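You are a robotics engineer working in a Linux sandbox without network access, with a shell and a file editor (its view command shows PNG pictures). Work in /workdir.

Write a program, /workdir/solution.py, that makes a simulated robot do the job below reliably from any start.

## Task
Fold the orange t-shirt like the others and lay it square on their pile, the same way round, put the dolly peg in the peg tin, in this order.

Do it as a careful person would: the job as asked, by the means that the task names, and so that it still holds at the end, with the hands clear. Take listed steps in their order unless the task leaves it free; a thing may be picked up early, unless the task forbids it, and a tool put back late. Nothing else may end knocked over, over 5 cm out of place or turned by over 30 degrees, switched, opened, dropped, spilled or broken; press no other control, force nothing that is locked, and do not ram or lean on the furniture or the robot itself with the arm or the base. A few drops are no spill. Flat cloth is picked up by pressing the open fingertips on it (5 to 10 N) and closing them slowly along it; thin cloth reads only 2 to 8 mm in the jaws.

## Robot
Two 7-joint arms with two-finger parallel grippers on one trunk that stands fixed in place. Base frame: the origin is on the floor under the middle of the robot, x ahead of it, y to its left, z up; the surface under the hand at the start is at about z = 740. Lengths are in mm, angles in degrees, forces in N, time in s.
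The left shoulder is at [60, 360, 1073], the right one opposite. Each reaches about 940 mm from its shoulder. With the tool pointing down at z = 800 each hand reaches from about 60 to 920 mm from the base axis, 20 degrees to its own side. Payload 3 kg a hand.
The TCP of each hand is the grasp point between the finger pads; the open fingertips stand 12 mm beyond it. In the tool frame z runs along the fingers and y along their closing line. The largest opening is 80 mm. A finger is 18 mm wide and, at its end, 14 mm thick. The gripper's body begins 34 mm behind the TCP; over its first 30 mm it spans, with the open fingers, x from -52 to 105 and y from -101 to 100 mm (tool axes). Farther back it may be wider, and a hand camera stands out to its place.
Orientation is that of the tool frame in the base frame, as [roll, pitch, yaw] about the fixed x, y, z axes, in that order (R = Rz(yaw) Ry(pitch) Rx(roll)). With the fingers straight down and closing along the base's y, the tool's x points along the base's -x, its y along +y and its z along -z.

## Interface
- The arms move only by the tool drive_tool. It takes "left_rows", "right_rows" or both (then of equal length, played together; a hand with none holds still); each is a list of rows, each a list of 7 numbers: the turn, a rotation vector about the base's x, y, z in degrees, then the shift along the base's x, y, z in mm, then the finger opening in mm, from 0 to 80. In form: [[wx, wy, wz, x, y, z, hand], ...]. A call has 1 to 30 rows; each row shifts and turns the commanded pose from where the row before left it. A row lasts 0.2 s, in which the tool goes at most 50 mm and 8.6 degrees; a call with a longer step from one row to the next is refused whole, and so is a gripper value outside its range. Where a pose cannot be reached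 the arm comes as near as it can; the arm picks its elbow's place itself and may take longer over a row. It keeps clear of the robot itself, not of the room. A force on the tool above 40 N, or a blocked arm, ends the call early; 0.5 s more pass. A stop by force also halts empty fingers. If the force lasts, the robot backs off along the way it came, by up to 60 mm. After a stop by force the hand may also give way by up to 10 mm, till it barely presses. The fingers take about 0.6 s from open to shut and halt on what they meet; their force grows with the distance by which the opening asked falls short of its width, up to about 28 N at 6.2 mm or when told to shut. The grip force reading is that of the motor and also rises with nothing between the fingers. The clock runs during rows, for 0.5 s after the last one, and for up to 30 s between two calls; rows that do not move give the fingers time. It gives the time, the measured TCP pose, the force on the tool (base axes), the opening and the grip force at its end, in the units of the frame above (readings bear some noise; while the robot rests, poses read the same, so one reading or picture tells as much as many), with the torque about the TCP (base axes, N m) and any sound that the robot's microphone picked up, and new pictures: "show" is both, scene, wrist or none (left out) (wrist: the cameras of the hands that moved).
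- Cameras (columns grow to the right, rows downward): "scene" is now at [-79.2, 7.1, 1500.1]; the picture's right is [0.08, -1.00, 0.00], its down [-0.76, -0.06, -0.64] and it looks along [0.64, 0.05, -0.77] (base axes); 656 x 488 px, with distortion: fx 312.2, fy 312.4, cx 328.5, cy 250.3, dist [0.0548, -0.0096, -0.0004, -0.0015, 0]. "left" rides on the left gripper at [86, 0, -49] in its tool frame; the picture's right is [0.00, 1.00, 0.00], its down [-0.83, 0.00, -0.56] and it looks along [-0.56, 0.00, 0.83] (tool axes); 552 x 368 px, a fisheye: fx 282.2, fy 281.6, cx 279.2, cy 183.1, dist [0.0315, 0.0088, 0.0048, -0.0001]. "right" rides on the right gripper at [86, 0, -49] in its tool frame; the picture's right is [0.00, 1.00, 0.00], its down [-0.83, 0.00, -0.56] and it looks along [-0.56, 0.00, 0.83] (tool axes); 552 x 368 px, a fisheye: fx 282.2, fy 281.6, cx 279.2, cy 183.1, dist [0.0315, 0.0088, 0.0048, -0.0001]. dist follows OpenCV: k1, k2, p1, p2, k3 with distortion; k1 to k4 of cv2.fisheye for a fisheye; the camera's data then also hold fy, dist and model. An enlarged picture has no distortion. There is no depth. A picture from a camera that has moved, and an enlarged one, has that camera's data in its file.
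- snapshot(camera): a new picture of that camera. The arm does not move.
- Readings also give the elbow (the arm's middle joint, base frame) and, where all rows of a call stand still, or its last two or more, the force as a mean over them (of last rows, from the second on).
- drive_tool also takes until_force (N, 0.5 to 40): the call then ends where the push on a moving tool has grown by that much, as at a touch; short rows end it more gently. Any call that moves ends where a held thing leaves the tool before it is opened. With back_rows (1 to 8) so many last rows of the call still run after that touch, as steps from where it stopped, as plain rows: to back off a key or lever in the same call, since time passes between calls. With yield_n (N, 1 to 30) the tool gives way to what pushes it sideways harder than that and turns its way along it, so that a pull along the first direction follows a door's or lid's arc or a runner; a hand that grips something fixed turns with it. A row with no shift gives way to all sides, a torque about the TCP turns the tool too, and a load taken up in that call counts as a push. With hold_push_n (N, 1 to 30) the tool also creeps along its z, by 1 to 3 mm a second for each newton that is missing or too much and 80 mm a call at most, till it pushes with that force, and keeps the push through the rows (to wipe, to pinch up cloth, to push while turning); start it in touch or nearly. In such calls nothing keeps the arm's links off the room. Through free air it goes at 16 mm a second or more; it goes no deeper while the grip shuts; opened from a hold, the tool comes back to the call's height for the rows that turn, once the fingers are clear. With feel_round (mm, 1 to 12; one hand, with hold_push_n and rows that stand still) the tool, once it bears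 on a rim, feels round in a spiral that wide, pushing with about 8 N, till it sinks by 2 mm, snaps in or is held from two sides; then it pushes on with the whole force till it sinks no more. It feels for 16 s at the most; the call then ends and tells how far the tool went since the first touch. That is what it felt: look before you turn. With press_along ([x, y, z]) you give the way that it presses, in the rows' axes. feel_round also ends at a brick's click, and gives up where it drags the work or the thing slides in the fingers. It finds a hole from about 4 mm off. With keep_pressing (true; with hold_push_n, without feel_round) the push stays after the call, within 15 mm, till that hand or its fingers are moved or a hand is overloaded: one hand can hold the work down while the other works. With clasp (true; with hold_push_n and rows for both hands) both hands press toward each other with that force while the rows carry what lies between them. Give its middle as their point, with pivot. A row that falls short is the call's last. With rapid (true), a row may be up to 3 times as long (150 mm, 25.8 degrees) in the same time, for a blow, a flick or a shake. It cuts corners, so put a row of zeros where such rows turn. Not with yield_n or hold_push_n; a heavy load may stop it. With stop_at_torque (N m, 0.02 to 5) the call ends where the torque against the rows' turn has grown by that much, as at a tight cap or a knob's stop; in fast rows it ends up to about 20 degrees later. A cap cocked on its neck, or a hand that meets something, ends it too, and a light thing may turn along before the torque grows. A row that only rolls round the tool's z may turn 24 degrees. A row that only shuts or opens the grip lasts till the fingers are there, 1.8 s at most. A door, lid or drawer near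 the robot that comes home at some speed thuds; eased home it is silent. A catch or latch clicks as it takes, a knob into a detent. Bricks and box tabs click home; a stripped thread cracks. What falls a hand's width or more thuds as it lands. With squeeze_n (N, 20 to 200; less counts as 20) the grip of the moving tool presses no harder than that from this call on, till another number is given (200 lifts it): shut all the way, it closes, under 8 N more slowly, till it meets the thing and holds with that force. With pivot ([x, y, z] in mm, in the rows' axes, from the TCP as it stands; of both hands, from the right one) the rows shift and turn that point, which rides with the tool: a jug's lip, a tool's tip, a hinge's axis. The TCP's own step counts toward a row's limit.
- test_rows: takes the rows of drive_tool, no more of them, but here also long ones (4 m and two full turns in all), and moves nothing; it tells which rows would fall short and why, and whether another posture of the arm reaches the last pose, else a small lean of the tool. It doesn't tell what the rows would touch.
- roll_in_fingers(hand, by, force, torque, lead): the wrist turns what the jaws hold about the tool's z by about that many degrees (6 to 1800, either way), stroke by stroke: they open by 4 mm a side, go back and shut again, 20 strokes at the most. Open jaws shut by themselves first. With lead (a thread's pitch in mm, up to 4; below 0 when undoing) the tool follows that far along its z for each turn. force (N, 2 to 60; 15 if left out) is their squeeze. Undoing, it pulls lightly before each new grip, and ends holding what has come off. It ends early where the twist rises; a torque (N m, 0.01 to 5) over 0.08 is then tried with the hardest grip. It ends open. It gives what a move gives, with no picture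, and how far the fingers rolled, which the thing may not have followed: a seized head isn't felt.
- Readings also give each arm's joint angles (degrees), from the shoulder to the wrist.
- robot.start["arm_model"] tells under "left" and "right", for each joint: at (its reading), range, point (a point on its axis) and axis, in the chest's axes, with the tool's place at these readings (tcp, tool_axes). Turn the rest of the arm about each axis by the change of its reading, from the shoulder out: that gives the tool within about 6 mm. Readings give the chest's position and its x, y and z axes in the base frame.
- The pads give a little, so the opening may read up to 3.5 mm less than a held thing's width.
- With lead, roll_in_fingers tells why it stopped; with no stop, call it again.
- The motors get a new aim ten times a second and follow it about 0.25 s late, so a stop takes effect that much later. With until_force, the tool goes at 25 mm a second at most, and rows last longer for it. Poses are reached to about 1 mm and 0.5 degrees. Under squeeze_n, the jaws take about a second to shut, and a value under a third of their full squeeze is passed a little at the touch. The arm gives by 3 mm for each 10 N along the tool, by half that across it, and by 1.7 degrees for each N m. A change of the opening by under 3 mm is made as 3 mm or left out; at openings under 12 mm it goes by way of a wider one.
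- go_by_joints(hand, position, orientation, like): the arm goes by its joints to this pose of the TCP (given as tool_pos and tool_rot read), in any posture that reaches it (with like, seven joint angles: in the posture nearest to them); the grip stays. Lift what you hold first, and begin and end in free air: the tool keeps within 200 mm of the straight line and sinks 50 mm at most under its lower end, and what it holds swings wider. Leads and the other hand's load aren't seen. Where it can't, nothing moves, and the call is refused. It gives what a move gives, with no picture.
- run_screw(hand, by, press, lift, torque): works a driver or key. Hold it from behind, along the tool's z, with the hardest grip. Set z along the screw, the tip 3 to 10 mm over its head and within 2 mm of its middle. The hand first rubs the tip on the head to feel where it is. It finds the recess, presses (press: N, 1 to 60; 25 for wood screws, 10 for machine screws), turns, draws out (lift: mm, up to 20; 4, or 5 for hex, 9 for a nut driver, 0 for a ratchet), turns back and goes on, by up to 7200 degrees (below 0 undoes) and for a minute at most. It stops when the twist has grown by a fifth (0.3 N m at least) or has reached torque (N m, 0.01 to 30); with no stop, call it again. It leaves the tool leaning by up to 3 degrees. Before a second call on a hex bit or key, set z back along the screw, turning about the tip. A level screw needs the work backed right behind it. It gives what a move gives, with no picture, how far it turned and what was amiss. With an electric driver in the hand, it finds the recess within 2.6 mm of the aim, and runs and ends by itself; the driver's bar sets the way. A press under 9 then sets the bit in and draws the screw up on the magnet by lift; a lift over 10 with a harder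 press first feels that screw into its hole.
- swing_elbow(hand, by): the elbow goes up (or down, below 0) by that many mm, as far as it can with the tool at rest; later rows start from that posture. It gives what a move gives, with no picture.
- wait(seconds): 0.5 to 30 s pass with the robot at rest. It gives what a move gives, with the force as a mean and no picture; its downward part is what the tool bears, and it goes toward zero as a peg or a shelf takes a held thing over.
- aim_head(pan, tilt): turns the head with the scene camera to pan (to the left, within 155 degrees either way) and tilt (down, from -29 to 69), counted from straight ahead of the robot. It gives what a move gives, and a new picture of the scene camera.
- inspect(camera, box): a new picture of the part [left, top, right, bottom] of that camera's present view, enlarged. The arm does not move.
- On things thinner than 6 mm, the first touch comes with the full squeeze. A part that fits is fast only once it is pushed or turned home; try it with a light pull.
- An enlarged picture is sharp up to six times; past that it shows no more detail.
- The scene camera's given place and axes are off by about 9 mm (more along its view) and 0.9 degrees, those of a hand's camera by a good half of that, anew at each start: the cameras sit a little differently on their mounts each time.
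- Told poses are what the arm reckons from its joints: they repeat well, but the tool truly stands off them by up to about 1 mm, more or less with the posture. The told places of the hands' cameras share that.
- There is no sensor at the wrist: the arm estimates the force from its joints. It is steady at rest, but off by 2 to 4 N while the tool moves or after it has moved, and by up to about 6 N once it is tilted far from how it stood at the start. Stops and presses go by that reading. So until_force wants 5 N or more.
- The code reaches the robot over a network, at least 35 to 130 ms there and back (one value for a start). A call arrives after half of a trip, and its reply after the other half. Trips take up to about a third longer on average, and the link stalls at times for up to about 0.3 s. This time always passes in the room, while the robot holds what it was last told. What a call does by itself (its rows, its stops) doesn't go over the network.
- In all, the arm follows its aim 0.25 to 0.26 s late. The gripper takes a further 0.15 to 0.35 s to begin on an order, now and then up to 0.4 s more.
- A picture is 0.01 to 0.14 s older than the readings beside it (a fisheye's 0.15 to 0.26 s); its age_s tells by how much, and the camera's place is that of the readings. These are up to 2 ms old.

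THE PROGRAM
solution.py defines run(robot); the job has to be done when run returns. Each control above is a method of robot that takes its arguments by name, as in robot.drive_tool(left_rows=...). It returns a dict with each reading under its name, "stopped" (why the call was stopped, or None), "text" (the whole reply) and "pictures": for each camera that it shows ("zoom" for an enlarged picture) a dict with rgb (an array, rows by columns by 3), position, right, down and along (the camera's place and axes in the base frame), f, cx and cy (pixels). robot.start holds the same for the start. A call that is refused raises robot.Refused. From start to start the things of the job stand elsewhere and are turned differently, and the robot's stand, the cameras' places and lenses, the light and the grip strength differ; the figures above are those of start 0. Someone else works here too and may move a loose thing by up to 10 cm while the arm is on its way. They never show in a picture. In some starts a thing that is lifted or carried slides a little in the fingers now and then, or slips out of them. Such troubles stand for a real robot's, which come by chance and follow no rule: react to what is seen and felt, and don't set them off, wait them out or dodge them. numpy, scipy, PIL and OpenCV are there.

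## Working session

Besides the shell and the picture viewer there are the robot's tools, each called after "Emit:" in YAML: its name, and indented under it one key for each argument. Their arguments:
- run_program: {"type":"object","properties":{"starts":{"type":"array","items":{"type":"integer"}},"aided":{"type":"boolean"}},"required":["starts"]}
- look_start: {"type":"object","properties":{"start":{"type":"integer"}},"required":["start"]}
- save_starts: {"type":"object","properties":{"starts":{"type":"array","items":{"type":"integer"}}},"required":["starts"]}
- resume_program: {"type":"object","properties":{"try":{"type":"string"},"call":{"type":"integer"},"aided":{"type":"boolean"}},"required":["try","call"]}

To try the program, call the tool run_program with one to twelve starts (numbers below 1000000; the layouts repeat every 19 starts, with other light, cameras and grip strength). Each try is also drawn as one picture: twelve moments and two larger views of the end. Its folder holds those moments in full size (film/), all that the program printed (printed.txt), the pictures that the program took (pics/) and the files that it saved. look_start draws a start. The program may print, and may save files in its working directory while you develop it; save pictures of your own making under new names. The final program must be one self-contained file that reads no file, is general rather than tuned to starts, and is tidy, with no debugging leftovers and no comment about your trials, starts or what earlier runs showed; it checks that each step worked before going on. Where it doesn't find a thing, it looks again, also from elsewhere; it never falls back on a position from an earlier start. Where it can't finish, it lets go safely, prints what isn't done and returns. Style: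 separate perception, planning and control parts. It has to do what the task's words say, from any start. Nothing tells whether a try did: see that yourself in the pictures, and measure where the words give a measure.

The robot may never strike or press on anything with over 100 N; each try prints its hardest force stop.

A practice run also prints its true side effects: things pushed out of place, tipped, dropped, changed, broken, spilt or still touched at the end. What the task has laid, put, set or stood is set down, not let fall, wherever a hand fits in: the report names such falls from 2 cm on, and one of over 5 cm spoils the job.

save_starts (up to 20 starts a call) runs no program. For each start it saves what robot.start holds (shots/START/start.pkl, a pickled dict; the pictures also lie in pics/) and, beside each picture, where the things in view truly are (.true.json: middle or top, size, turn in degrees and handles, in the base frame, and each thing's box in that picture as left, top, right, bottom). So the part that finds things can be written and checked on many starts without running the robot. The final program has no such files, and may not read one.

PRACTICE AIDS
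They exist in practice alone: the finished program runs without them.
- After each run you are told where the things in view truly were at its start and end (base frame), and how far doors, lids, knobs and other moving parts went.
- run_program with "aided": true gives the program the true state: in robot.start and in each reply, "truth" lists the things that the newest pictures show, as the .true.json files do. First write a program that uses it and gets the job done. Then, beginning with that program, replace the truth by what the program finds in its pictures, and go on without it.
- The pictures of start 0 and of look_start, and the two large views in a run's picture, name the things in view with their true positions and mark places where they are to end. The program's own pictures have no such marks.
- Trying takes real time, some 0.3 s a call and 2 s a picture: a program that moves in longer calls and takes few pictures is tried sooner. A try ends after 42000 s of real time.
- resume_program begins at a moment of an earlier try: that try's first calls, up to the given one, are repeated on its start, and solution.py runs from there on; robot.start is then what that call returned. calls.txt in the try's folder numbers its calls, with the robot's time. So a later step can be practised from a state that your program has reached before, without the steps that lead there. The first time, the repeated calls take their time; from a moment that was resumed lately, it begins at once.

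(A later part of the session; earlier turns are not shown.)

```bash
cd /workdir && wc -l src/*.py && cat src/e2_fold.py
```

```text
   82 src/a_common.py
  122 src/b1_view.py
  137 src/b2_things.py
  214 src/b3_shirt.py
  104 src/b4_slab.py
  283 src/c1_plan.py
  145 src/c2_fold.py
  215 src/d1_arms.py
  127 src/e1_unfold.py
  241 src/e2_fold.py
 1670 total
class Folding:
    """Folds the spread shirt to the size of those on the pile: both sides onto its back, then in half."""

    def __init__(self, bench, pile):
        self.bench, self.arms, self.eyes, self.table = bench, bench.arms, bench.eyes, bench.table
        self.pile = pile

    def run(self, cloth, frame):
        """Gives the frame of the folded shirt, with x toward its collar."""
        strip = self.fold_sides(cloth, frame)
        if np.any(np.abs(strip.size - (SHIRT_LENGTH, self.pile.size[1])) > 30) or strip.fullness < 0.79:
            raise Setback("the shirt's sides are not folded in straight")
        self.halve(strip)
        return Frame(strip.frame.to_table((strip.size[0] / 3, 0)), strip.frame.angle)

    def fold_sides(self, cloth, frame):
        half_width, flat = self.pile.size[1] / 2, frame.from_table(cloth.outline)
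        for side, other_half in ((1, HEM[1] - 4), (-1, half_width - 1)):
            for _ in range(4):
                skew = side * (other_half - reach_out(cloth.outline, frame, 370, -side))
                frame = Frame(frame.origin, frame.angle + heading((370, skew)))
                flap = plan_flap(cloth.outline, frame, side, half_width, flat)
                if not flap:
                    break
                with self.bench.trying():
                    self.turn_over(flap)
                cloth = Cloth(self.eyes.look('right', frame.to_table((SHIRT_LENGTH / 2, 0)), 280, TABLE + 8))
                collar, miss = find_collar(cloth.outline, frame)
                if miss > 8:
                    raise Setback('the shirt has been dragged out of shape')
                frame = Frame(collar.origin, frame.angle)
        return Slab(cloth.outline, frame.angle)

    def turn_over(self, flap):
        yaws = {hand: self.arms.pose(hand)[3] for hand in HANDS}
        plans = (plan_flap_hand(flap, FLAP_DEPTH + deeper, self.table, yaws) for deeper in (0, 8, 16, 26, 38))
        for hand, pinch, last in itertools.islice(filter(None, plans), 3):
            self.arms.pinch({hand: pinch}, thickness=2)
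            if self.arms.holds(hand):
                self.arms.carry({hand: plan_arch(self.arms.pose(hand), last, flap.arch)})
                self.arms.release({hand: flap.edge.inward}, width=25.0)
                return
        raise Setback('a side of the shirt could not be pinched')

    def halve(self, strip):
        """Carry the shoulders over to the hem with both hands."""
        for room in (ARM_ROOM, 1.6 * ARM_ROOM):
            with self.bench.trying():
                plans = plan_two_pinches(shoulder_edges(strip), self.table, swivel=0, room=room, tilt=4.0)
                self.arms.pinch_both(plans, thickness=3)
                break
        else:
            raise Setback("the shirt's shoulders could not be pinched")
        self.arms.carry(plan_halving(strip, {hand: self.arms.pose(hand) for hand in HANDS}, self.table))
        self.arms.release(dict.fromkeys(HANDS, strip.frame.angle), width=25.0)


class Stacking:
    """Slides the folded shirt beside the pile, draws it up onto the pile by its edge and squares it there."""

    GAP, ALL_LAYERS = 100.0, 5.8

    def __init__(self, bench):
        self.bench, self.arms, self.eyes, self.table = bench, bench.arms, bench.eyes, bench.table
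        point = self.table.find_pile()
        self.hand = 'left' if point[1] > 0 else 'right'
        self.pile = self.look_at_pile(point)

    def look_at_pile(self, point):
        sight = self.eyes.look(self.hand, point, 230, PILE_TOP - 4, height=440)
        return Slab(find_blob(sight.green, sight.grid, (25e3, 7e4), 'the pile of shirts')).collar_first()

    def look_at_shirt(self, frame, floor):
        """The folded shirt near a frame: its cloth and its shape."""
        cloth = Cloth(self.eyes.look(self.hand, frame.origin, 200, floor + 14, height=440))
        return cloth, Slab(cloth.outline, frame.angle)

    def judge(self, cloth, shirt, slack):
        faults = faults_of_fold(cloth, shirt, self.pile, slack)
        if faults:
            raise Setback('the shirt is not folded neatly: ' + ', '.join(faults))
        return shirt

    def run(self, frame, slack):
        shirt = self.judge(*self.look_at_shirt(frame, TABLE), 1.0)
        self.pile = pile = self.look_at_pile(self.pile.frame.origin)
        side = np.sign(pile.frame.from_table(shirt.frame.origin)[1])
        beside = Frame(pile.frame.to_table((0, side * (pile.size[1] + self.GAP))), pile.frame.angle)
        for depth in (44, 54, 62):
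            shirt = self.judge(*self.bring_to(beside, shirt), slack)
            if self.draw_up(shirt, side, depth):
                return self.square(shirt)
            shirt = self.look_at_shirt(shirt.frame, TABLE)[1]
        raise Setback('the folded shirt could not be pinched through all its layers')

    def bring_to(self, goal, shirt):
        """Slide the shirt over the table till it lies near a frame; gives how it is last seen."""
        for _ in range(3):
            turn = np.clip(wrap(goal.angle - shirt.frame.angle), -100, 100)
            then = Frame(goal.origin, shirt.frame.angle + turn)
            first, last = (frame.to_table((-12, 0)) for frame in (shirt.frame, then))
            self.push(first, last - first, shirt.frame.angle + 90, turn, TABLE, jaws=OPEN, force=8, step=20)
            cloth, shirt = self.look_at_shirt(then, TABLE)
            off = [*goal.from_table(shirt.frame.origin), wrap(shirt.frame.angle - goal.angle)]
            if np.all(np.abs(off) < (12, 25, 4)):
                break
        return cloth, shirt

    def square(self, before):
        """Push the corners that lag behind into their places, and see that the shirt lies neatly on the pile."""
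        cloth, shirt = self.look_at_shirt(self.pile.frame, PILE_TOP)
        for _ in range(3):
            spot, shift = plan_squaring(shirt, before, self.pile.frame)
            if length(shift) < 15:
                break
            self.push(spot, shift + 3 * unit(heading(shift)), heading(shift), 0.0, PILE_TOP, jaws=20.0, force=6, step=8)
            cloth, shirt = self.look_at_shirt(self.pile.frame, PILE_TOP)
        if edge_offset(self.judge(cloth, shirt, 1.0), self.pile) > 24:
            raise Setback('the shirt does not lie square on the pile')

    def push(self, spot, shift, across, turn, floor, jaws, force, step):
        """Press the fingers on the folded shirt, side by side across a direction, and shift and turn them."""
        arms, hand = self.arms, self.hand
        middle = (yaw_middle(hand, spot) + yaw_middle(hand, spot + shift) - turn) / 2
        yaw = middle + wrap(across - middle, 180)
        arms.jaws[hand] = jaws
        arms.travel({hand: eased(hand, make_pose(spot, floor + 27, yaw))})
        arms.drive({hand: [[0.0] * 6 + [jaws]] * 8}, hold_push_n=force)
        arms.follow({hand: [eased(hand, make_pose(spot + shift, min(arms.pose(hand)[2], floor + 21), yaw + turn))]},
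                    step=step, rest=1, hold_push_n=force)

    def draw_up(self, shirt, side, depth):
        """Pinch the side that faces the pile and, if all layers are in the fingers, draw the shirt onto the pile."""
        hand, frame = self.hand, shirt.frame
        spot = frame.to_table((-8, -side * (reach_out(shirt.outline, frame, -8, -side) - depth)))
        closing = frame.angle + 90 * side
        flip = min((-90, 90), key=lambda flip: abs(wrap(closing + flip - yaw_middle(hand, spot))))
        self.arms.pinch({hand: make_pinch(hand, spot, closing, flip, 0, width=depth + 16.0, tilt=7.5)}, thickness=6)
        whole = self.arms.opening(hand) > self.ALL_LAYERS
        if whole:
            self.arms.carry({hand: plan_drawing_up(self.arms.pose(hand), frame, self.pile.frame, side)}, step=30)
        self.arms.release({hand: closing + 180}, width=40.0)
        return whole


class PegPutting:
    """Puts the dolly peg in its tin."""

    def __init__(self, bench):
        self.bench, self.arms, self.eyes, self.table = bench, bench.arms, bench.eyes, bench.table

    def run(self):
        for attempt in range(4):
            with self.bench.trying():
                if attempt:
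                    self.table = self.eyes.survey()
                self.work(self.table.find_peg(), self.table.find_tin())
                return
        raise Setback('the dolly peg is not in its tin')

    def work(self, peg_place, tin_place):
        """Move the peg till it is seen lying in the tin."""
        for _ in range(6):
            tin, peg = self.look_at_tin(tin_place), self.look_at_peg(peg_place)
            if lies_in(peg, tin):
                return
            hand, take, put = plan_peg_move(peg, tin.frame, self.table)
            with self.bench.trying():
                self.take(hand, take)
                self.bring(hand, take, put, tin)
            peg_place, tin_place = self.arms.pose(hand)[:2], tin.frame.origin
        raise Setback('the dolly peg does not come to lie in its tin')

    def look(self, point, z):
        sight = self.eyes.look('left' if point[1] > 0 else 'right', point, 190, z, height=380)
        self.table.update(sight)
        return sight

    def look_at_tin(self, point):
        sight = self.look(point, TIN_RIM)
        return Slab(find_blob(sight.yellow, sight.grid, (6e3, 4e4), 'the peg tin'))

    def look_at_peg(self, point):
        sight = self.look(point, TABLE + PEG_WIDTH / 2)
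        masks = [sight.wood & (sight.greenness < limit) for limit in (0.13, 0.10, 0.08)]
        peg = find_peg(masks, sight.bare | sight.yellow, sight.grid)
        self.table.leave_out(peg.to_table([(-70, -28), (70, -28), (70, 28), (-70, 28)]))
        return peg

    def take(self, hand, pose):
        self.arms.jaws[hand] = PEG_OPENING
        self.arms.travel({hand: at_height(pose, pose[2] + 34)})
        self.arms.follow({hand: [pose]}, step=6, until_force=8)
        self.arms.jaws[hand] = 0.0
        self.arms.drive({hand: [[0.0] * 7]})
        if abs(self.arms.opening(hand) - PEG_WIDTH) > 7:
            self.open_and_rise(hand)
            raise Setback('the fingers have missed the peg')

    def bring(self, hand, first, last, tin):
        """Carry the peg to a pose and set it down; if that is in the tin and the tin has gone, carry it back."""
        self.arms.carry({hand: plan_peg_way(first, last, self.table)})
        if length(last[:2] - tin.frame.origin) < 30:
            if not is_in_place(tin, self.eyes.glance(hand, tin.frame.origin, 130, TIN_RIM)):
                first, last = last, first
                self.arms.carry({hand: plan_peg_way(first, last, self.table)})
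        self.arms.follow({hand: [last]}, step=6, until_force=6)
        self.open_and_rise(hand)

    def open_and_rise(self, hand):
        self.arms.jaws[hand] = PEG_WIDTH + 14
        self.arms.drive({hand: [[0, 0, 0, 0, 0, up, self.arms.jaws[hand]] for up in (0, 0, 20, 45)]})


def put_shirt_on_pile(bench):
    """Spread, fold and stack the shirt; whenever the outcome is not neat, begin again from where it lies."""
    stacking, spreading = Stacking(bench), Spreading(bench)
    with bench.trying():
        spreading.open_up(bench.table.find_shirt())
    for slack in (0.0, 0.2, 0.4, 0.6, 0.8, 1.0, 1.0):
        with bench.trying():
            return stacking.run(Folding(bench, stacking.pile).run(*spreading.run()), slack)
    raise Setback('the orange shirt does not lie neatly folded on the pile')


def run(robot):
    try:
        bench = Bench(robot)
    except Setback as setback:
        print(f'Not done: neither the shirt nor the peg, because {setback}')
        return
    for step in (put_shirt_on_pile, lambda bench: PegPutting(bench).run()):
        try:
            step(bench)
        except Setback as setback:
            bench.let_go()
            print(f'Not done: {setback}')
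            with suppress(Setback):
                bench.table = bench.eyes.survey()
    with suppress(Setback):
        bench.arms.travel({})
```

```bash
cd /workdir && cat src/e1_unfold.py
```

```text
class Spreading:
    """Takes the shirt out of its heap and lays it flat and face down along the lane."""

    HOLD_Z = TABLE + 480.0

    def __init__(self, bench):
        self.bench, self.arms, self.eyes, self.table = bench, bench.arms, bench.eyes, bench.table
        self.finder = LieFinder()

    @property
    def lane(self):
        return self.bench.lane

    def open_up(self, heap):
        self.fetch(heap)
        self.hang_by_far_ends(self.look(), away_from(self.lane.to_table((400, 40))))

    def run(self):
        """Gives the spread cloth and its frame, which runs from the collar to the hem."""
        layings, sides, corners = 0, itertools.cycle((70, 180, 70, -70)), itertools.cycle((CUFF, HEM))
        for allowed in np.linspace(0.06, 0.085, 12):
            with self.bench.trying():
                cloth = self.look()
                lie, misfit = self.finder.fit(cloth, creased=False)
                if misfit < allowed and not cloth.print_shows and abs(wrap(lie.angle + 180 - self.lane.angle)) < 20:
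                    collar = collar_of(cloth, lie)[0].origin
                    return cloth, Frame(collar, heading((lie.x, lie.y) - collar))
                if misfit > 0.06:
                    creased = self.finder.fit(cloth, creased=True)
                    lie, misfit = creased if creased[1] < misfit - 0.015 else (lie, misfit)
                layings += 1
                if not (misfit < 0.14 and layings <= 3 and self.lay_again(cloth, lie)):
                    layings = 0
                    self.hang_by_far_ends(cloth, near_corners(*corners_of(cloth, lie, next(corners))) if misfit < 0.1
                                          else away_from(cloth.middle - 600 * unit(self.lane.angle + next(sides))))
        raise Setback('the shirt does not come to lie flat')

    def look(self):
        """The shirt in the lane; if it lies elsewhere it is fetched first."""
        middle = self.lane.to_table((SHIRT_LENGTH / 2, 0))
        for _ in range(3):
            sight = self.eyes.look('right', middle, 330, TABLE + 5)
            self.table.update(sight)
            self.bench.lane = plan_lane(self.table)
            with suppress(Setback):
                cloth = Cloth(sight)
                if length(cloth.middle - middle) < 200:
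                    return cloth
            self.fetch(self.eyes.survey().find_shirt())
        raise Setback('the shirt does not come to lie in the lane')

    def lay_again(self, cloth, lie):
        """Lift the shirt by its shoulders or its hem and lay it on its front, with its collar toward the robot."""
        for holds, away in ((shoulder_holds, False), (hem_holds, True)):
            for left, right in holds(cloth, lie):
                turn = wrap(heading(left.point - right.point) - 90 - self.lane.angle)
                plans = abs(turn) < 110 and plan_two_pinches((left, right), self.table, swivel=45)
                if plans:
                    self.arms.pinch_both(plans)
                    self.lay(away)
                    return True
        return False

    def fetch(self, point):
        """Lift the heap by its top, or flat cloth by a pinch, and draw it out along the lane."""
        hand = 'left' if point[1] + self.lane.to_table((200, 0))[1] > 0 else 'right'
        for attempt in range(4):
            cloth = Cloth(self.eyes.look(hand, point, 200, TABLE + 50, height=400))
            point = cloth.middle if attempt == 0 else cloth.innermost()
            pose = eased(hand, make_pose(point, TABLE + 56, 0.0))
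            floor = PILE_TOP if length(point - self.table.find_pile()) < 115 else TABLE
            if attempt < 2 and floor == TABLE:
                self.arms.jaws[hand] = 40.0
                self.arms.travel({hand: pose})
                self.arms.jaws[hand] = 0.0
                self.arms.follow({hand: [pose]}, rest=1)
            else:
                self.arms.pinch({hand: Pinch(at_height(pose, floor + 12), np.zeros(2), 50.0, 0.0)}, thickness=45)
            if self.arms.holds(hand):
                break
        first, last = (make_pose(self.lane.to_table((along, 40)), TABLE + z, self.lane.angle - 90)
                       for along, z in ((-20, 440), (380, 55)))
        self.arms.carry({hand: [at_height(pose, TABLE + 440), first]}, rest=2)
        self.arms.carry({hand: plan_drawing(first, last)})
        self.arms.release({hand: self.lane.angle}, width=60.0)

    def take_tip(self, hand, cloth, cost):
        pinches = (plan_pinch(hand, tip, depth, self.table, self.arms.pose(hand)[3], swivel=90)
                   for tip in cloth.tips(cost) for depth in (28, 40))
        for pinch in itertools.islice(filter(None, pinches), 6):
            self.arms.pinch({hand: pinch}, thickness=2)
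            if self.arms.holds(hand):
                return
        raise Setback('no tip of the shirt could be pinched')

    def hang_by_far_ends(self, cloth, cost):
        """Hang the shirt from a tip in the right hand, draw it out, take its other end with the left and lay it."""
        self.take_tip('right', cloth, cost)
        pose = self.arms.pose('right')
        first, last = plan_drawing_out(self.lane, pose[3])
        self.arms.carry({'right': [at_height(pose, TABLE + 200), first]}, rest=3)
        self.arms.carry({'right': plan_drawing(first, last)})
        cloth = Cloth(self.eyes.look('left', self.lane.to_table((220, 90)), 240, TABLE + 8, height=420))
        self.take_tip('left', cloth, away_from(last[:2]))
        self.lay(away=True)

    def stretch(self, along):
        """Lift the shirt with both hands and pull it taut between them; gives the pair of poses at that span."""
        poses = {hand: self.arms.pose(hand) for hand in HANDS}
        across = (poses['left'] - poses['right'])[:2]
        turn = wrap(self.lane.angle + 90 - heading(across))
        pair = Pair(self.lane, {hand: poses[hand][3] + turn for hand in HANDS}, max(length(across) - 15, 190.0))
        lifted, held = pair.at(max(along, 140), TABLE + 270), pair.at(along, self.HOLD_Z)
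        self.arms.carry({hand: [at_height(poses[hand], poses[hand][2] + 70), lifted[hand], held[hand]]
                         for hand in HANDS})
        self.arms.carry({hand: [pose] for hand, pose in pair._replace(span=520).at(along, self.HOLD_Z).items()},
                        step=6, until_force=5)
        return pair._replace(span=length((self.arms.pose('left') - self.arms.pose('right'))[:2]) - 18)

    def lay(self, away):
        """Lay the shirt down with both hands while going away from the robot or toward it."""
        first, last = plan_laying_away(self.stretch(40), self.table) if away else plan_laying_toward(self.stretch(250))
        self.arms.carry({hand: plan_drawing(first[hand], plan_letting_go(hand, last[hand], self.table))
                         for hand in HANDS})
        self.arms.release(dict.fromkeys(HANDS, self.lane.angle + (0 if away else 180)))
```

```bash
cd /workdir && cat src/a_common.py src/b1_view.py src/b2_things.py
```

```text
"""Fold the orange t-shirt, lay it on the pile of folded shirts, then put the dolly peg in its tin.

Lengths are in mm and angles in degrees, in the base frame. A hand's pose is the vector
[x, y, z, yaw, lean_x, lean_y]: the fingers point down, turned by yaw, and the top of the
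hand leans toward (lean_x, lean_y) by that vector's length.
"""
import itertools
from collections import namedtuple
from contextlib import contextmanager, suppress

import cv2
import numpy as np
from scipy import ndimage, optimize, stats
from scipy.spatial.transform import Rotation

TABLE = 740.0
PILE_TOP, TIN_FLOOR, TIN_RIM = TABLE + 42.0, TABLE + 4.0, TABLE + 30.0
PEG_LENGTH, PEG_WIDTH, PEG_OPENING = 100.0, 16.0, 40.0
HANDS = ('left', 'right')
SIDE = {'left': 1.0, 'right': -1.0}
OTHER = {'left': 'right', 'right': 'left'}
DOWN = np.diag([-1.0, 1.0, -1.0])
OPEN = 80.0
# The hands' cameras: place and axes in the tool frame, and their pictures in pixels.
CAMERA = np.array([86.0, 0.0, -49.0])
CAMERA_AXES = np.array([[0.0, 1.0, 0.0], [-0.83, 0.0, -0.56], [-0.56, 0.0, 0.83]])
PICTURE_SIZE, FOCAL_LENGTH, OVEREXPOSED = np.array([552, 368]), 282.0, 240.0


class Setback(Exception):
    """A step did not work; the job lets go, looks again and goes on from what it sees."""


def unit(angle):
    return np.array([np.cos(np.radians(angle)), np.sin(np.radians(angle))])


def heading(vector):
    return np.degrees(np.arctan2(vector[1], vector[0]))


def wrap(angle, period=360.0):
    return (angle + period / 2) % period - period / 2


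def length(vectors):
    return np.linalg.norm(vectors, axis=-1)


def turned(points, angle):
    c, s = unit(angle)
    return np.asarray(points, float) @ np.array([[c, s], [-s, c]])


def cheapest(options):
    """Of tuples that begin with a cost, the rest of the one that costs least."""
    return min(options, key=lambda option: option[0])[1:]


def make_pose(point, z, yaw, lean=(0.0, 0.0)):
    return np.array([point[0], point[1], z, yaw, lean[0], lean[1]], float)


def at_height(pose, z):
    return make_pose(pose, z, pose[3], pose[4:])


def tool_axes(pose):
    lean = Rotation.from_rotvec([-pose[5], pose[4], 0.0], degrees=True)
    return (lean * Rotation.from_euler('z', pose[3], degrees=True)).as_matrix() @ DOWN


class Frame(namedtuple('Frame', 'origin angle')):
    """A place and a direction on the table."""

    def to_table(self, points):
        return self.origin + turned(points, self.angle)

    def from_table(self, points):
        return turned(np.asarray(points) - self.origin, -self.angle)


# ======================================================================================
# Perception
# ======================================================================================

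class Grid:
    """A raster on the table: columns run along x and rows along y."""

    def __init__(self, low, high, cell):
        self.low, self.cell = np.array(low, float), cell
        self.points = np.stack(np.meshgrid(*(np.arange(a, b, cell) for a, b in zip(low, high))), -1)

    def place(self, cells):
        return self.low + np.asarray(cells, float) * self.cell

    def cells(self, points):
        return (np.asarray(points) - self.low) / self.cell

    def read(self, image, points):
        cells = self.cells(points)
        return ndimage.map_coordinates(image, [cells[..., 1], cells[..., 0]], order=1, mode='nearest')

    def fill(self, *polygons):
        image = np.zeros(self.points.shape[:2], np.uint8)
        for polygon in polygons:
            if len(polygon) > 2:
                cv2.fillPoly(image, [np.round(self.cells(polygon) * 16).astype(np.int32)], 1, shift=4)
        return image > 0

    def outline(self, mask):
        contours, _ = cv2.findContours(mask.astype(np.uint8), cv2.RETR_EXTERNAL, cv2.CHAIN_APPROX_NONE)
        return self.place(max(contours, key=len)[:, 0])


class View:
    """A picture of a hand's camera; mount is that camera's shift and turn off its told place."""

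    def __init__(self, picture, pose, mount):
        tool = tool_axes(pose)
        told = np.column_stack([picture['right'], picture['down'], picture['along']])
        self.rgb = np.ascontiguousarray(picture['rgb'])
        self.origin = np.array(picture['position']) + tool @ mount[:3]
        self.axes = Rotation.from_rotvec(tool @ mount[3:], degrees=True).as_matrix() @ told
        self.centre = np.array([picture['cx'], picture['cy']])
        self.focal = np.array([picture['f'], picture.get('fy', picture['f'])])
        self.fisheye = picture['dist'] if picture.get('model') == 'fisheye' else None

    def from_above(self, grid, z):
        """The picture laid on the level z, and where it shows that level clear of the open fingers."""
        points = np.dstack([grid.points, np.full(grid.points.shape[:2], z)])
        local = (points - self.origin) @ self.axes
        across = length(local[..., :2]) + 1e-9
        angle = np.minimum(np.arctan2(across, local[..., 2]), 1.5)
        radius = np.tan(angle) if self.fisheye is None else angle * np.polyval([*self.fisheye[::-1], 1], angle ** 2)
        pixels = (self.centre + self.focal * local[..., :2] * (radius / across)[..., None]).astype(np.float32)
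        inside = np.all((pixels > 1) & (pixels < np.array(self.rgb.shape[1::-1]) - 2), -1)
        fingers = (local[..., 1] > 0.31 * local[..., 2]) & (np.abs(local[..., 0]) > 0.28 * local[..., 2])
        return cv2.remap(self.rgb, pixels, None, cv2.INTER_LINEAR), inside & ~fingers

    def bearings(self, points, z):
        rays = np.column_stack([points, np.full(len(points), z)]) - self.origin
        return rays / length(rays)[:, None] @ self.axes


def common_features(views):
    """For each two views, the bearings of the small features that both of them show."""
    grid, z, patch = Grid((200, -1000), (1100, 1000), 2.0), TABLE + 10, (15, 15)
    details, usable = [], []
    for view in views:
        rgb, seen = view.from_above(grid, z)
        grey = np.log(rgb.mean(-1) + 6)
        fine = cv2.GaussianBlur(grey, (0, 0), 1) - cv2.GaussianBlur(grey, (0, 0), 5)
        details.append(np.clip(128 + 300 * fine, 0, 255).astype(np.uint8))
        usable.append(ndimage.minimum_filter(seen, 25))
    for i, j in itertools.combinations(range(len(views)), 2):
        mask = (usable[i] & usable[j]).astype(np.uint8)
        first = cv2.goodFeaturesToTrack(details[i], 400, 0.02, 6, mask=mask, blockSize=7)
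        if first is None:
            continue
        second = cv2.calcOpticalFlowPyrLK(details[i], details[j], first, None, winSize=patch, maxLevel=2)[0]
        alike = [cv2.matchTemplate(cv2.getRectSubPix(details[i], patch, a), cv2.getRectSubPix(details[j], patch, b),
                                   cv2.TM_CCOEFF_NORMED)[0, 0] > 0.85 for a, b in zip(first[:, 0], second[:, 0])]
        yield (i, j, views[i].bearings(grid.place(first[alike, 0]), z),
               views[j].bearings(grid.place(second[alike, 0]), z))


def find_mount(shots):
    """How a hand's camera sits, from pictures at several poses: the rays to one feature must meet."""
    mount, usual = np.zeros(6), np.array([3.0, 3.0, 3.0, 0.3, 0.3, 0.3])
    pairs = list(common_features([View(picture, pose, mount) for picture, pose in shots]))

    def misses(trial):
        views = [View(picture, pose, trial) for picture, pose in shots]
        pixels = [np.zeros(0)]
        for i, j, first, second in pairs:
            base = views[j].origin - views[i].origin
            a, b = first @ views[i].axes.T, second @ views[j].axes.T
            spread = np.hypot(length(np.cross(a, base)), length(np.cross(b, base)))
            pixels.append(views[i].focal[0] * (np.cross(a, b) @ base) / (spread + 1e-6))
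        return np.concatenate(pixels)

    for limit in (10.0, 2.0, 1.0):
        good = np.abs(misses(mount)) < limit
        mount = optimize.least_squares(lambda m: np.r_[misses(m)[good] / 0.5, m / usual], mount,
                                       loss='soft_l1', x_scale=usual).x
    return mount


def tint(rgb):
    """Two colour values that do not depend on brightness: warmth and greenness."""
    level = np.log(cv2.GaussianBlur(rgb.astype(np.float32), (0, 0), 0.8) + 6)
    return np.stack([level[..., 0] - level[..., 2], level[..., 1] - (level[..., 0] + level[..., 2]) / 2], -1)


def find_table_tint(views):
    """The table's colour as this camera shows it; all other colours are judged against it."""
    grid = Grid((350, -500), (800, 500), 5.0)
    pictures = [view.from_above(grid, TABLE) for view in views]
    tints = np.concatenate([tint(rgb)[seen] for rgb, seen in pictures])
    usual = np.median(tints, 0)
    return np.median(tints[length(tints - usual) < 0.12], 0)


def blobs(mask, grid, least):
    """The connected parts of a mask that cover at least that many square mm, largest first."""
    _, labels, sizes, _ = cv2.connectedComponentsWithStats(mask.astype(np.uint8))
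    areas = sizes[1:, cv2.CC_STAT_AREA] * grid.cell ** 2
    return [labels == index + 1 for index in np.argsort(-areas) if areas[index] >= least]


def find_blob(mask, grid, areas, name):
    """The outline of the largest part of a mask whose area lies in a range."""
    parts = [part for part in blobs(mask, grid, areas[0]) if part.sum() * grid.cell ** 2 < areas[1]]
    if not parts:
        raise Setback(f'{name} is not in sight')
    return grid.outline(parts[0])


def depth_inside(mask, grid):
    return np.minimum(cv2.distanceTransform(mask.astype(np.uint8), cv2.DIST_L2, 5), 1e4) * grid.cell


def without_specks(mask, grid, size):
    cells = int(size / grid.cell) | 1
    return cv2.morphologyEx(mask.astype(np.uint8), cv2.MORPH_OPEN, np.ones((cells, cells), np.uint8)) > 0


def bare_table(rgb, tints, seen, grid):
    """Where the colour is the table's usual one, and where it drifts off that only slowly, as with the light."""
    def near(colour):
        return seen & np.all(np.abs(tints - colour) < (0.16, 0.06), -1)

    light = rgb.max(-1).astype(np.float32)
    usual = bare = near(0.0) & (light < OVEREXPOSED)
    window = (int(110 / grid.cell),) * 2
    for _ in range(4):
        wide = without_specks(bare, grid, 40).astype(np.float32)
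        share = cv2.blur(wide, window)
        brightest = np.maximum(1.15 * cv2.blur(light * wide, window) / (share + 0.01), OVEREXPOSED)
        drifted = cv2.blur(tints * wide[..., None], window) / (share + 0.08)[..., None]
        bare = usual | near(drifted) & (light < brightest)
    return usual, bare


class Sight:
    """A view laid on a level of the table and sorted by colour."""

    def __init__(self, view, table_tint, grid, z):
        self.view, self.table_tint, self.grid = view, table_tint, grid
        self.rgb, self.seen = view.from_above(grid, z)
        tints = tint(self.rgb) - table_tint
        warm, green = np.moveaxis(tints, -1, 0)
        self.greenness = green
        self.usual, self.bare = bare_table(self.rgb, tints, self.seen, grid)
        self.orange = without_specks(self.seen & (warm > 0.8) & (np.abs(green + 0.04) < 0.17), grid, 3)
        self.yellow = without_specks(self.seen & (warm > 0.7) & (green > 0.14), grid, 3)
        self.wood = without_specks(self.seen & (np.abs(warm - 0.62) < 0.28) & (np.abs(green - 0.04) < 0.09), grid, 3)
        self.green = without_specks(self.seen & (warm < 0.45) & (green > 0.19), grid, 3)

    def on_level(self, z):
        return Sight(self.view, self.table_tint, self.grid, z)


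class TableMap:
    """Where the table is and what stands on it."""

    GRID = Grid((150, -1050), (1150, 900), 3.0)

    def __init__(self, sights):
        grid = self.GRID
        self.sights = sights
        usual = blobs(without_specks(self.agreed('usual', 0.3), grid, 12), grid, 1e5)
        if not usual:
            raise Setback('the table is not in sight')
        rows = np.flatnonzero(usual[0].any(1))
        near = grid.points[rows, usual[0][rows].argmax(1)]
        slope, offset = stats.siegelslopes(near[:, 0], near[:, 1])
        outline = grid.outline(usual[0] & (grid.points @ (1, -slope) >= offset))
        self.top = grid.fill(cv2.convexHull(outline.astype(np.float32))[:, 0])
        self.from_edge = depth_inside(self.top, grid) - depth_inside(~self.top, grid)
        self.far_edge = np.where(self.top, grid.points[..., 0], 0).max(1)
        bare = blobs(without_specks(self.top & self.agreed('bare', 0.3), grid, 12), grid, 0)[0]
        self._set_things(self.top & ~bare, self.agreed('yellow') | self.agreed('wood'))

    def agreed(self, colour, share=0.5):
        seen = sum(sight.seen.astype(int) for sight in self.sights)
        return sum(getattr(sight, colour).astype(int) for sight in self.sights) > share * seen

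    def _find(self, colour, areas, name):
        return find_blob(self.agreed(colour) & (self.from_edge > -9), self.GRID, areas, name).mean(0)

    def find_shirt(self):
        return self._find('orange', (6e3, 3e5), 'the orange shirt')

    def find_pile(self):
        return self._find('green', (15e3, 9e4), 'the pile of shirts')

    def find_tin(self):
        return self._find('yellow', (6e3, 4e4), 'the peg tin')

    def find_peg(self):
        ground = self.agreed('bare') | self.agreed('yellow')
        return find_peg([self.agreed('wood', share) & self.top for share in (0.3, 0.5)], ground, self.GRID).origin

    def _set_things(self, things, low):
        grid = self.GRID
        parts = blobs(without_specks(things & (self.from_edge > 9), grid, 8), grid, 500)
        self.things, self.low = things & np.any(parts, 0), low
        tall = without_specks(self.things & (depth_inside(~without_specks(low, grid, 8), grid) > 15), grid, 8)
        tall = ~without_specks(~tall, grid, 70)
        self.from_things, self.from_tall = (depth_inside(~mask, grid) - depth_inside(mask, grid)
                                            for mask in (self.things | tall, tall))

    def update(self, sight):
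        """Take in what has moved; what the shirt hides stays as it was last seen."""
        sight = Sight(sight.view, sight.table_tint, self.GRID, TABLE)
        known = ndimage.minimum_filter(sight.seen, 5)
        known &= depth_inside(without_specks(~sight.orange, self.GRID, 110), self.GRID) > 25
        self._set_things(np.where(known, ~sight.bare, self.things),
                         np.where(known, sight.yellow | sight.wood, self.low))

    def leave_out(self, polygon):
        self._set_things(self.things & ~self.GRID.fill(polygon), self.low)

    def clearance(self, points, tall=False):
        """How far points are from all things, or from those that are taller than the tin."""
        return self.GRID.read(self.from_tall if tall else self.from_things, points)

    def inset(self, points):
        return self.GRID.read(self.from_edge, points)

    def overreach(self, points):
        """How far points reach beyond the table's far edge, behind which tall things may stand."""
        rows = self.far_edge > np.median(self.far_edge) - 100
        return (points[:, 0] - np.interp(points[:, 1], self.GRID.points[rows, 0, 1], self.far_edge[rows])).max()

    def room(self, points):
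        return np.minimum(self.clearance(points), self.inset(points))
```

```bash
cd /workdir && cat src/b3_shirt.py src/b4_slab.py
```

```text
def mirrored(half):
    return np.vstack([half, np.array(half, float)[::-1] * (1, -1)])


# The cut of the t-shirt: x runs from the hem to the collar. TRUNK leaves out the sleeves' loose ends.
SHIRT_LENGTH, HEM, CUFF, SHOULDER_END, PRINT = 435.0, (0.0, 158.0), (310.0, 225.0), (402.0, 133.0), (315.0, 0.0)
SHIRT = mirrored([HEM, (265, 160), (255, 192), (337, 246), SHOULDER_END, (SHIRT_LENGTH, 56), (423, 25)])
TRUNK = mirrored([HEM, (265, 160), (270, 182), (368, 188), SHOULDER_END, (SHIRT_LENGTH, 56), (423, 25)])
# The outline of the collar: x runs from between its tips toward the hem.
COLLAR = mirrored([(19, 84), (12, 64), (0, 55), (4, 38), (6, 12)])
RIB_WIDTH = 14.0

Edge = namedtuple('Edge', 'point inward')


class Cloth:
    """The orange shirt as seen from above."""

    def __init__(self, sight):
        self.sight, self.grid = sight, sight.grid
        self.outline = find_blob(sight.orange, sight.grid, (3e3, 3e5), 'the orange shirt')
        self.mask = self.grid.fill(self.outline)
        self.points = self.grid.points[self.mask]
        self.middle = self.points.mean(0)
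        self.area = len(self.points) * self.grid.cell ** 2
        self.print_shows = bool(blobs(without_specks(self.mask & ~sight.orange & ~sight.bare, self.grid, 9),
                                      self.grid, 400))

    def innermost(self):
        return self.points[np.argmax(depth_inside(self.mask, self.grid)[self.mask])]

    def edge_at(self, point, radius=45.0):
        """The edge at a point of the outline, and the share of a disc there that is cloth."""
        near = self.points[length(self.points - point) < radius]
        return Edge(point, heading(near.mean(0) - point)), len(near) * (self.grid.cell / radius) ** 2 / np.pi

    def tips(self, cost):
        """The corners that stick out, first those that are sharp and whose place costs little."""
        hull = cv2.convexHull(self.outline.astype(np.float32))[:, 0].astype(float)
        ranked = sorted(map(self.edge_at, hull), key=lambda tip: 300 * tip[1] + cost(tip[0].point))
        tips = []
        for edge, _ in ranked:
            if all(length(edge.point - tip.point) > 40 for tip in tips):
                tips.append(edge)
        return tips

    def outermost(self, near, direction, radius):
        """The point of the outline near a place that lies farthest in a direction."""
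        distance = length(self.outline - near)
        close = self.outline[distance <= max(radius, distance.min() + 10)]
        return close[np.argmax(close @ unit(direction))]


def cut(polygon, normal, offset):
    """The part of a polygon where point @ normal <= offset."""
    over = polygon @ normal - offset
    part = []
    for a, b, over_a, over_b in zip(polygon, np.roll(polygon, -1, 0), over, np.roll(over, -1)):
        if over_a <= 0:
            part.append(a)
        if over_a * over_b < 0:
            part.append(a + (b - a) * over_a / (over_a - over_b))
    return np.reshape(part, (-1, 2))


class Lie(namedtuple('Lie', 'x y angle scale_x scale_y crease_angle crease_offset')):
    """How the shirt lies: spread out, with what is beyond one straight crease turned over."""

    NO_CREASE = 1000.0

    def beyond(self, points):
        return np.asarray(points) @ unit(self.crease_angle) - self.crease_offset

    def to_table(self, points):
        folded = points - 2 * np.maximum(self.beyond(points), 0)[..., None] * unit(self.crease_angle)
        return turned(folded * (self.scale_x, self.scale_y), self.angle) + (self.x, self.y)

    def layers(self, shape):
        normal = unit(self.crease_angle)
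        return [self.to_table(cut(shape, sign * normal, sign * self.crease_offset)) for sign in (1, -1)]

    def misfit(self, mask, grid):
        """The share of the seen cloth that this lie fails to explain."""
        trunk, whole = grid.fill(*self.layers(TRUNK)), grid.fill(*self.layers(SHIRT))
        wrong = (trunk & ~mask).sum() + (mask & ~whole).sum() + 0.3 * (whole & ~trunk & ~mask).sum()
        return wrong / mask.sum() + 3 * ((self.scale_x - 0.98) ** 2 + (self.scale_y - 0.98) ** 2)


class LieFinder:
    """Fits the shirt's cut to its outline: coarsely over all creases and turns, then finely."""

    STEP = 5

    def __init__(self):
        grid = Grid((-500, -600), (900, 600), 6.0)
        self.lies = [Lie(0, 0, 0, 0.98, 0.98, 0, Lie.NO_CREASE)]
        for angle in range(-90, 90, 10):
            along = SHIRT @ unit(angle)
            self.lies += [Lie(0, 0, 0, 0.98, 0.98, angle, offset)
                          for offset in np.arange(along.min() + 50, along.max() - 40, 20)]
        self.middles, self.spectra, self.areas = map(np.array, zip(*(
            self._signature(grid.fill(*lie.layers(SHIRT)), grid) for lie in self.lies)))

    def _signature(self, mask, grid):
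        middle = grid.points[mask].mean(0)
        radii = np.arange(5.0, 340.0, 10.0)
        rings = middle + radii[:, None, None] * unit(np.arange(0, 360, self.STEP)).T
        polar = grid.read(mask.astype(np.float32), rings) * np.sqrt(radii)[:, None]
        return middle, np.fft.rfft(polar), (polar ** 2).sum()

    def fit(self, cloth, creased):
        """The best lie with or without a crease, and its misfit."""
        grid = Grid(cloth.middle - 360, cloth.middle + 360, 4.0)
        mask = grid.fill(cloth.outline[::4])
        middle, spectrum, _ = self._signature(mask, grid)
        wrong = self.areas[:, None] - 2 * np.fft.irfft((spectrum * self.spectra.conj()).sum(1))
        wrong[ndimage.minimum_filter1d(wrong, 9, axis=1, mode='wrap') < wrong] = np.inf
        wrong[slice(0, 1) if creased else slice(1, None)] = np.inf
        fits = []
        for index, turn in zip(*np.unravel_index(np.argsort(wrong, None)[:16 if creased else 3], wrong.shape)):
            x, y = middle - turned(self.middles[index], turn * self.STEP)
            rough = self.lies[index]._replace(x=x, y=y, angle=turn * self.STEP)
            fits.append(self._refine(rough, mask, grid, 7 if creased else 5))
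        return min(fits, key=lambda fit: fit[1])

    @staticmethod
    def _refine(rough, mask, grid, free):
        pivot = np.array([SHIRT_LENGTH / 2, 0.0])

        def varied(change):
            lie = Lie(*(np.array(rough) + np.pad(change, (0, 7 - free)) * (12, 12, 4, 0.03, 0.03, 5, 12)))
            lie = lie._replace(crease_offset=lie.crease_offset
                               + pivot @ (unit(lie.crease_angle) - unit(rough.crease_angle)))
            x, y = rough.to_table(pivot) - lie.to_table(pivot) + 2 * np.array(lie[:2]) - rough[:2]
            return lie._replace(x=x, y=y)

        best = optimize.minimize(lambda change: varied(change).misfit(mask, grid), np.zeros(free),
                                 method='Nelder-Mead', options={'initial_simplex': np.eye(free + 1, free, -1),
                                                                'xatol': 0.05, 'fatol': 1e-3, 'maxfev': 250})
        return varied(best.x), best.fun


def cover_depth(lie, part, point):
    """How deep a point on the table lies within the layer that a part of the cut does not belong to."""
    cover = lie.layers(TRUNK)[int(lie.beyond(part) <= 0)].astype(np.float32)
    return cv2.pointPolygonTest(cover, point, True) if len(cover) > 2 else -np.inf


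def find_collar(outline, rough):
    """The collar near a rough frame (origin between its tips, x toward the hem), and how far the outline is off it."""
    grid = Grid(rough.origin - 170, rough.origin + 170, 1.0)
    mask = grid.fill(outline)
    inside = depth_inside(mask, grid) - depth_inside(~mask, grid)
    profile = np.concatenate([np.linspace(a, b, 5) for a, b in zip(COLLAR, COLLAR[1:])])
    origins = rough.to_table(Grid((-40, -40), (41, 41), 2.0).points.reshape(-1, 2))
    fits = []
    for angle in rough.angle + np.arange(-16, 17, 2):
        misses = np.sqrt(np.mean(grid.read(inside, origins[:, None] + turned(profile, angle)) ** 2, 1))
        fits.append((Frame(origins[np.argmin(misses)], angle), misses.min()))
    return min(fits, key=lambda fit: fit[1])


def collar_of(cloth, lie):
    top, below = lie.to_table(np.array([[SHIRT_LENGTH, 0.0], [SHIRT_LENGTH - 10, 0.0]]))
    return find_collar(cloth.outline, Frame(top, heading(below - top)))


def lies_face_up(cloth, lie, point):
    return cloth.print_shows == (lie.beyond(point) * lie.beyond(PRINT) > 0)


def right_and_left(cloth, lie):
    """The signs of the cut's y on the wearer's right and left."""
    return (1, -1) if cloth.print_shows == (lie.beyond(PRINT) <= 0) else (-1, 1)


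def corners_of(cloth, lie, corner):
    return lie.to_table(np.array([(corner[0], side * corner[1]) for side in right_and_left(cloth, lie)]))


def shoulder_holds(cloth, lie):
    """Pairs of free edges on the wearer's right and left shoulder, the best first."""
    collar, miss = collar_of(cloth, lie)
    options = {1: [], -1: []}
    for side, out in itertools.product(options, (80, 96, 112, 130, 150)):
        place = collar.to_table((0.5 * out - 26, side * out))
        edge = Edge(cloth.outline[np.argmin(length(cloth.outline - place))], collar.angle)
        covered = cover_depth(lie, (SHIRT_LENGTH, 0), edge.point + 26 * unit(edge.inward))
        if miss < 4.6 and covered < 10 and length(edge.point - place) < 25:
            options[side].append((abs(out - 112) + 3 * max(covered + 15, 0), edge))
    order = -1 if lies_face_up(cloth, lie, (SHIRT_LENGTH, 0)) else 1
    pairs = sorted(itertools.product(*options.values()), key=lambda pair: pair[0][0] + pair[1][0])
    return [[edge for _, edge in pair[::order]] for pair in pairs]


def hem_holds(cloth, lie):
    """The pair of edges beside the wearer's right and left corner of the hem, if both lie free."""
    edges = []
    for side in right_and_left(cloth, lie):
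        inside = np.array([25, (HEM[1] - 25) * side])
        place, within, above, aside = lie.to_table(inside + [(-25, 25 * side), (0, 0), (1, 0), (0, -15 * side)])
        corner = cloth.outermost(place, heading(place - within), 50)
        if length(corner - place) > 55 or cover_depth(lie, inside, within) > -8:
            return []
        edges.append(Edge(corner + aside - within, heading(above - within)))
    return [edges]


def reach_out(outline, frame, along, side):
    """How far an outline reaches from a frame's x axis to one side, around a place along it."""
    x, y = frame.from_table(outline).T
    return (side * y[np.abs(x - along) < 20]).max(initial=0)


class Slab:
    """Something oblong as seen from above: its frame lies at its middle, with x along its straight sides."""

    def __init__(self, outline, about=None):
        middle, sides, angle = cv2.minAreaRect(outline.astype(np.float32))
        about = angle + 90 * (sides[1] > sides[0]) if about is None else about
        frame = Frame(np.array(middle), about + wrap(angle - about, 90))
        local = frame.from_table(outline)
        flanks = local[np.abs(local[:, 0]) < local[:, 0].max() - 35]
        if len(flanks) > 40:
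            slopes = [stats.siegelslopes(*flanks[flanks[:, 1] * side > 0][::3].T[::-1])[0] for side in (1, -1)]
            frame = Frame(frame.origin, frame.angle + heading((1.0, np.mean(slopes))))
            local = frame.from_table(outline)
        self.outline = outline
        self.frame = Frame(frame.to_table((local.min(0) + local.max(0)) / 2), frame.angle)
        self.size = np.ptp(local, axis=0)
        self.fullness = cv2.contourArea(outline.astype(np.float32)) / self.size.prod()

    def bulge(self):
        """The most by which a part of either side, or of the end that x points away from, stands out of the rest."""
        grid = Grid(-self.size / 2, self.size / 2, 1.0)
        mask = grid.fill(self.frame.from_table(self.outline))
        return max(np.median(side.argmax(0)) for side in (mask, mask[::-1], mask.T))

    def collar(self, direction=1):
        """The collar at the end toward which x points, or at the other end, and how far the outline is off it."""
        end = self.frame.to_table((direction * self.size[0] / 2, 0))
        return find_collar(self.outline, Frame(end, self.frame.angle + 90 + 90 * direction))

    def collar_first(self):
        return self if self.collar()[1] < self.collar(-1)[1] else Slab(self.outline, self.frame.angle + 180)


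def creased_share(cloth, slab):
    """The share of a folded shirt's top, away from its collar, print and rim, that shows sharp shadows."""
    light = np.log(cloth.sight.rgb[..., 0].astype(np.float32) + 6)
    sharp = ndimage.gaussian_gradient_magnitude(light, 2.0) > 0.035
    neck = slab.frame.to_table((slab.size[0] / 2, 0))
    plain = (depth_inside(cloth.sight.orange, cloth.grid) > 12) & (depth_inside(cloth.mask, cloth.grid) > 32)
    plain &= length(cloth.grid.points - neck) > 90
    return (sharp & plain).sum() / (plain.sum() + 1)


def find_neckline(cloth, slab):
    """The lowest point of the neckline on a folded shirt: its rib shows as two dark arcs, one within the other."""
    light = np.log(cloth.sight.rgb[..., 0].astype(np.float32) + 6)
    inside = depth_inside(cloth.sight.orange, cloth.grid) > 5
    xx, xy, yy = (inside * ndimage.gaussian_filter(light, 1.5, order=order) for order in ((0, 2), (1, 1), (2, 0)))
    rays = unit(slab.frame.angle + 180 + np.arange(-55, 56, 5)).T
    furrows = [np.clip(xx * x * x + 2 * xy * x * y + yy * y * y, -0.0033, 0.01) for x, y in rays]
    lows = slab.frame.to_table(Grid((-95, -60), (-30, 61), 2.0).points.reshape(-1, 1, 2) + (slab.size[0] / 2, 0))
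    fits = []
    for radius in (35, 42, 50, 60):
        middles = lows + radius * unit(slab.frame.angle)
        score = sum(cloth.grid.read(furrow, middles + np.outer((radius, radius + RIB_WIDTH), ray)).mean(1)
                    for furrow, ray in zip(furrows, rays))
        fits.append((-score.max(), lows[np.argmax(score), 0]))
    return cheapest(fits)[0]


def faults_of_fold(cloth, slab, pile, slack):
    """In what a folded shirt is unlike those on the pile; a slack of 0 asks for the best, one of 1 for what will do."""
    aside = abs(slab.frame.from_table(find_neckline(cloth, slab))[1])
    checks = {'its size is wrong': np.all(np.abs(slab.size - pile.size - (9, 7)) < 17 + 5 * slack),
              'it is not square': slab.fullness > 0.82 - 0.03 * slack,
              'something sticks out': slab.bulge() < 12 + 4 * slack,
              'its collar is not in the middle': aside < 17 + 9 * slack,
              'its front is not on top': cloth.print_shows,
              'it is not smooth': creased_share(cloth, slab) < 0.05 + 0.04 * slack}
    return [fault for fault, fine in checks.items() if not fine]


def edge_offset(slab, pile):
    """The most by which a corner of a slab lies off the pile's edges."""
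    corners = np.array([(1, 1), (1, -1), (-1, -1), (-1, 1)]) / 2
    return np.abs(pile.frame.from_table(slab.frame.to_table(corners * slab.size)) - corners * pile.size).max()


def find_peg(masks, ground, grid):
    """The dolly peg: in one of the masks of wood, a thing of its length and width with its ground all round it."""
    found = []
    for wood in masks:
        for part in blobs(ndimage.binary_closing(wood, np.ones((int(6 / grid.cell) | 1,) * 2)), grid, 500):
            middle, sides, angle = cv2.minAreaRect(grid.points[part].astype(np.float32))
            around = ground[np.abs(depth_inside(~part, grid) - 12) < 4].mean()
            unlike = abs(max(sides) - PEG_LENGTH) / 30 + abs(min(sides) - PEG_WIDTH) / 20 + 2 * (1 - around)
            if unlike < 1.3:
                found.append((unlike, Frame(np.array(middle), angle + 90 * (sides[1] > sides[0]))))
    if not found:
        raise Setback('the dolly peg is not in sight')
    return min(found, key=lambda option: option[0])[1]


def lies_in(peg, tin):
    ends = peg.to_table([(-PEG_LENGTH / 2, 0), (PEG_LENGTH / 2, 0)])
    return np.all(np.abs(tin.frame.from_table(ends)) < tin.size / 2)


def is_in_place(tin, sight):
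    """Whether a close view shows the tin's yellow where the tin was seen before, and not beside it."""
    beyond = (np.abs(tin.frame.from_table(sight.grid.points[sight.yellow])) - tin.size / 2).max(-1)
    return (beyond < 0).sum() > 1500 and (beyond > 11).sum() < 120
```

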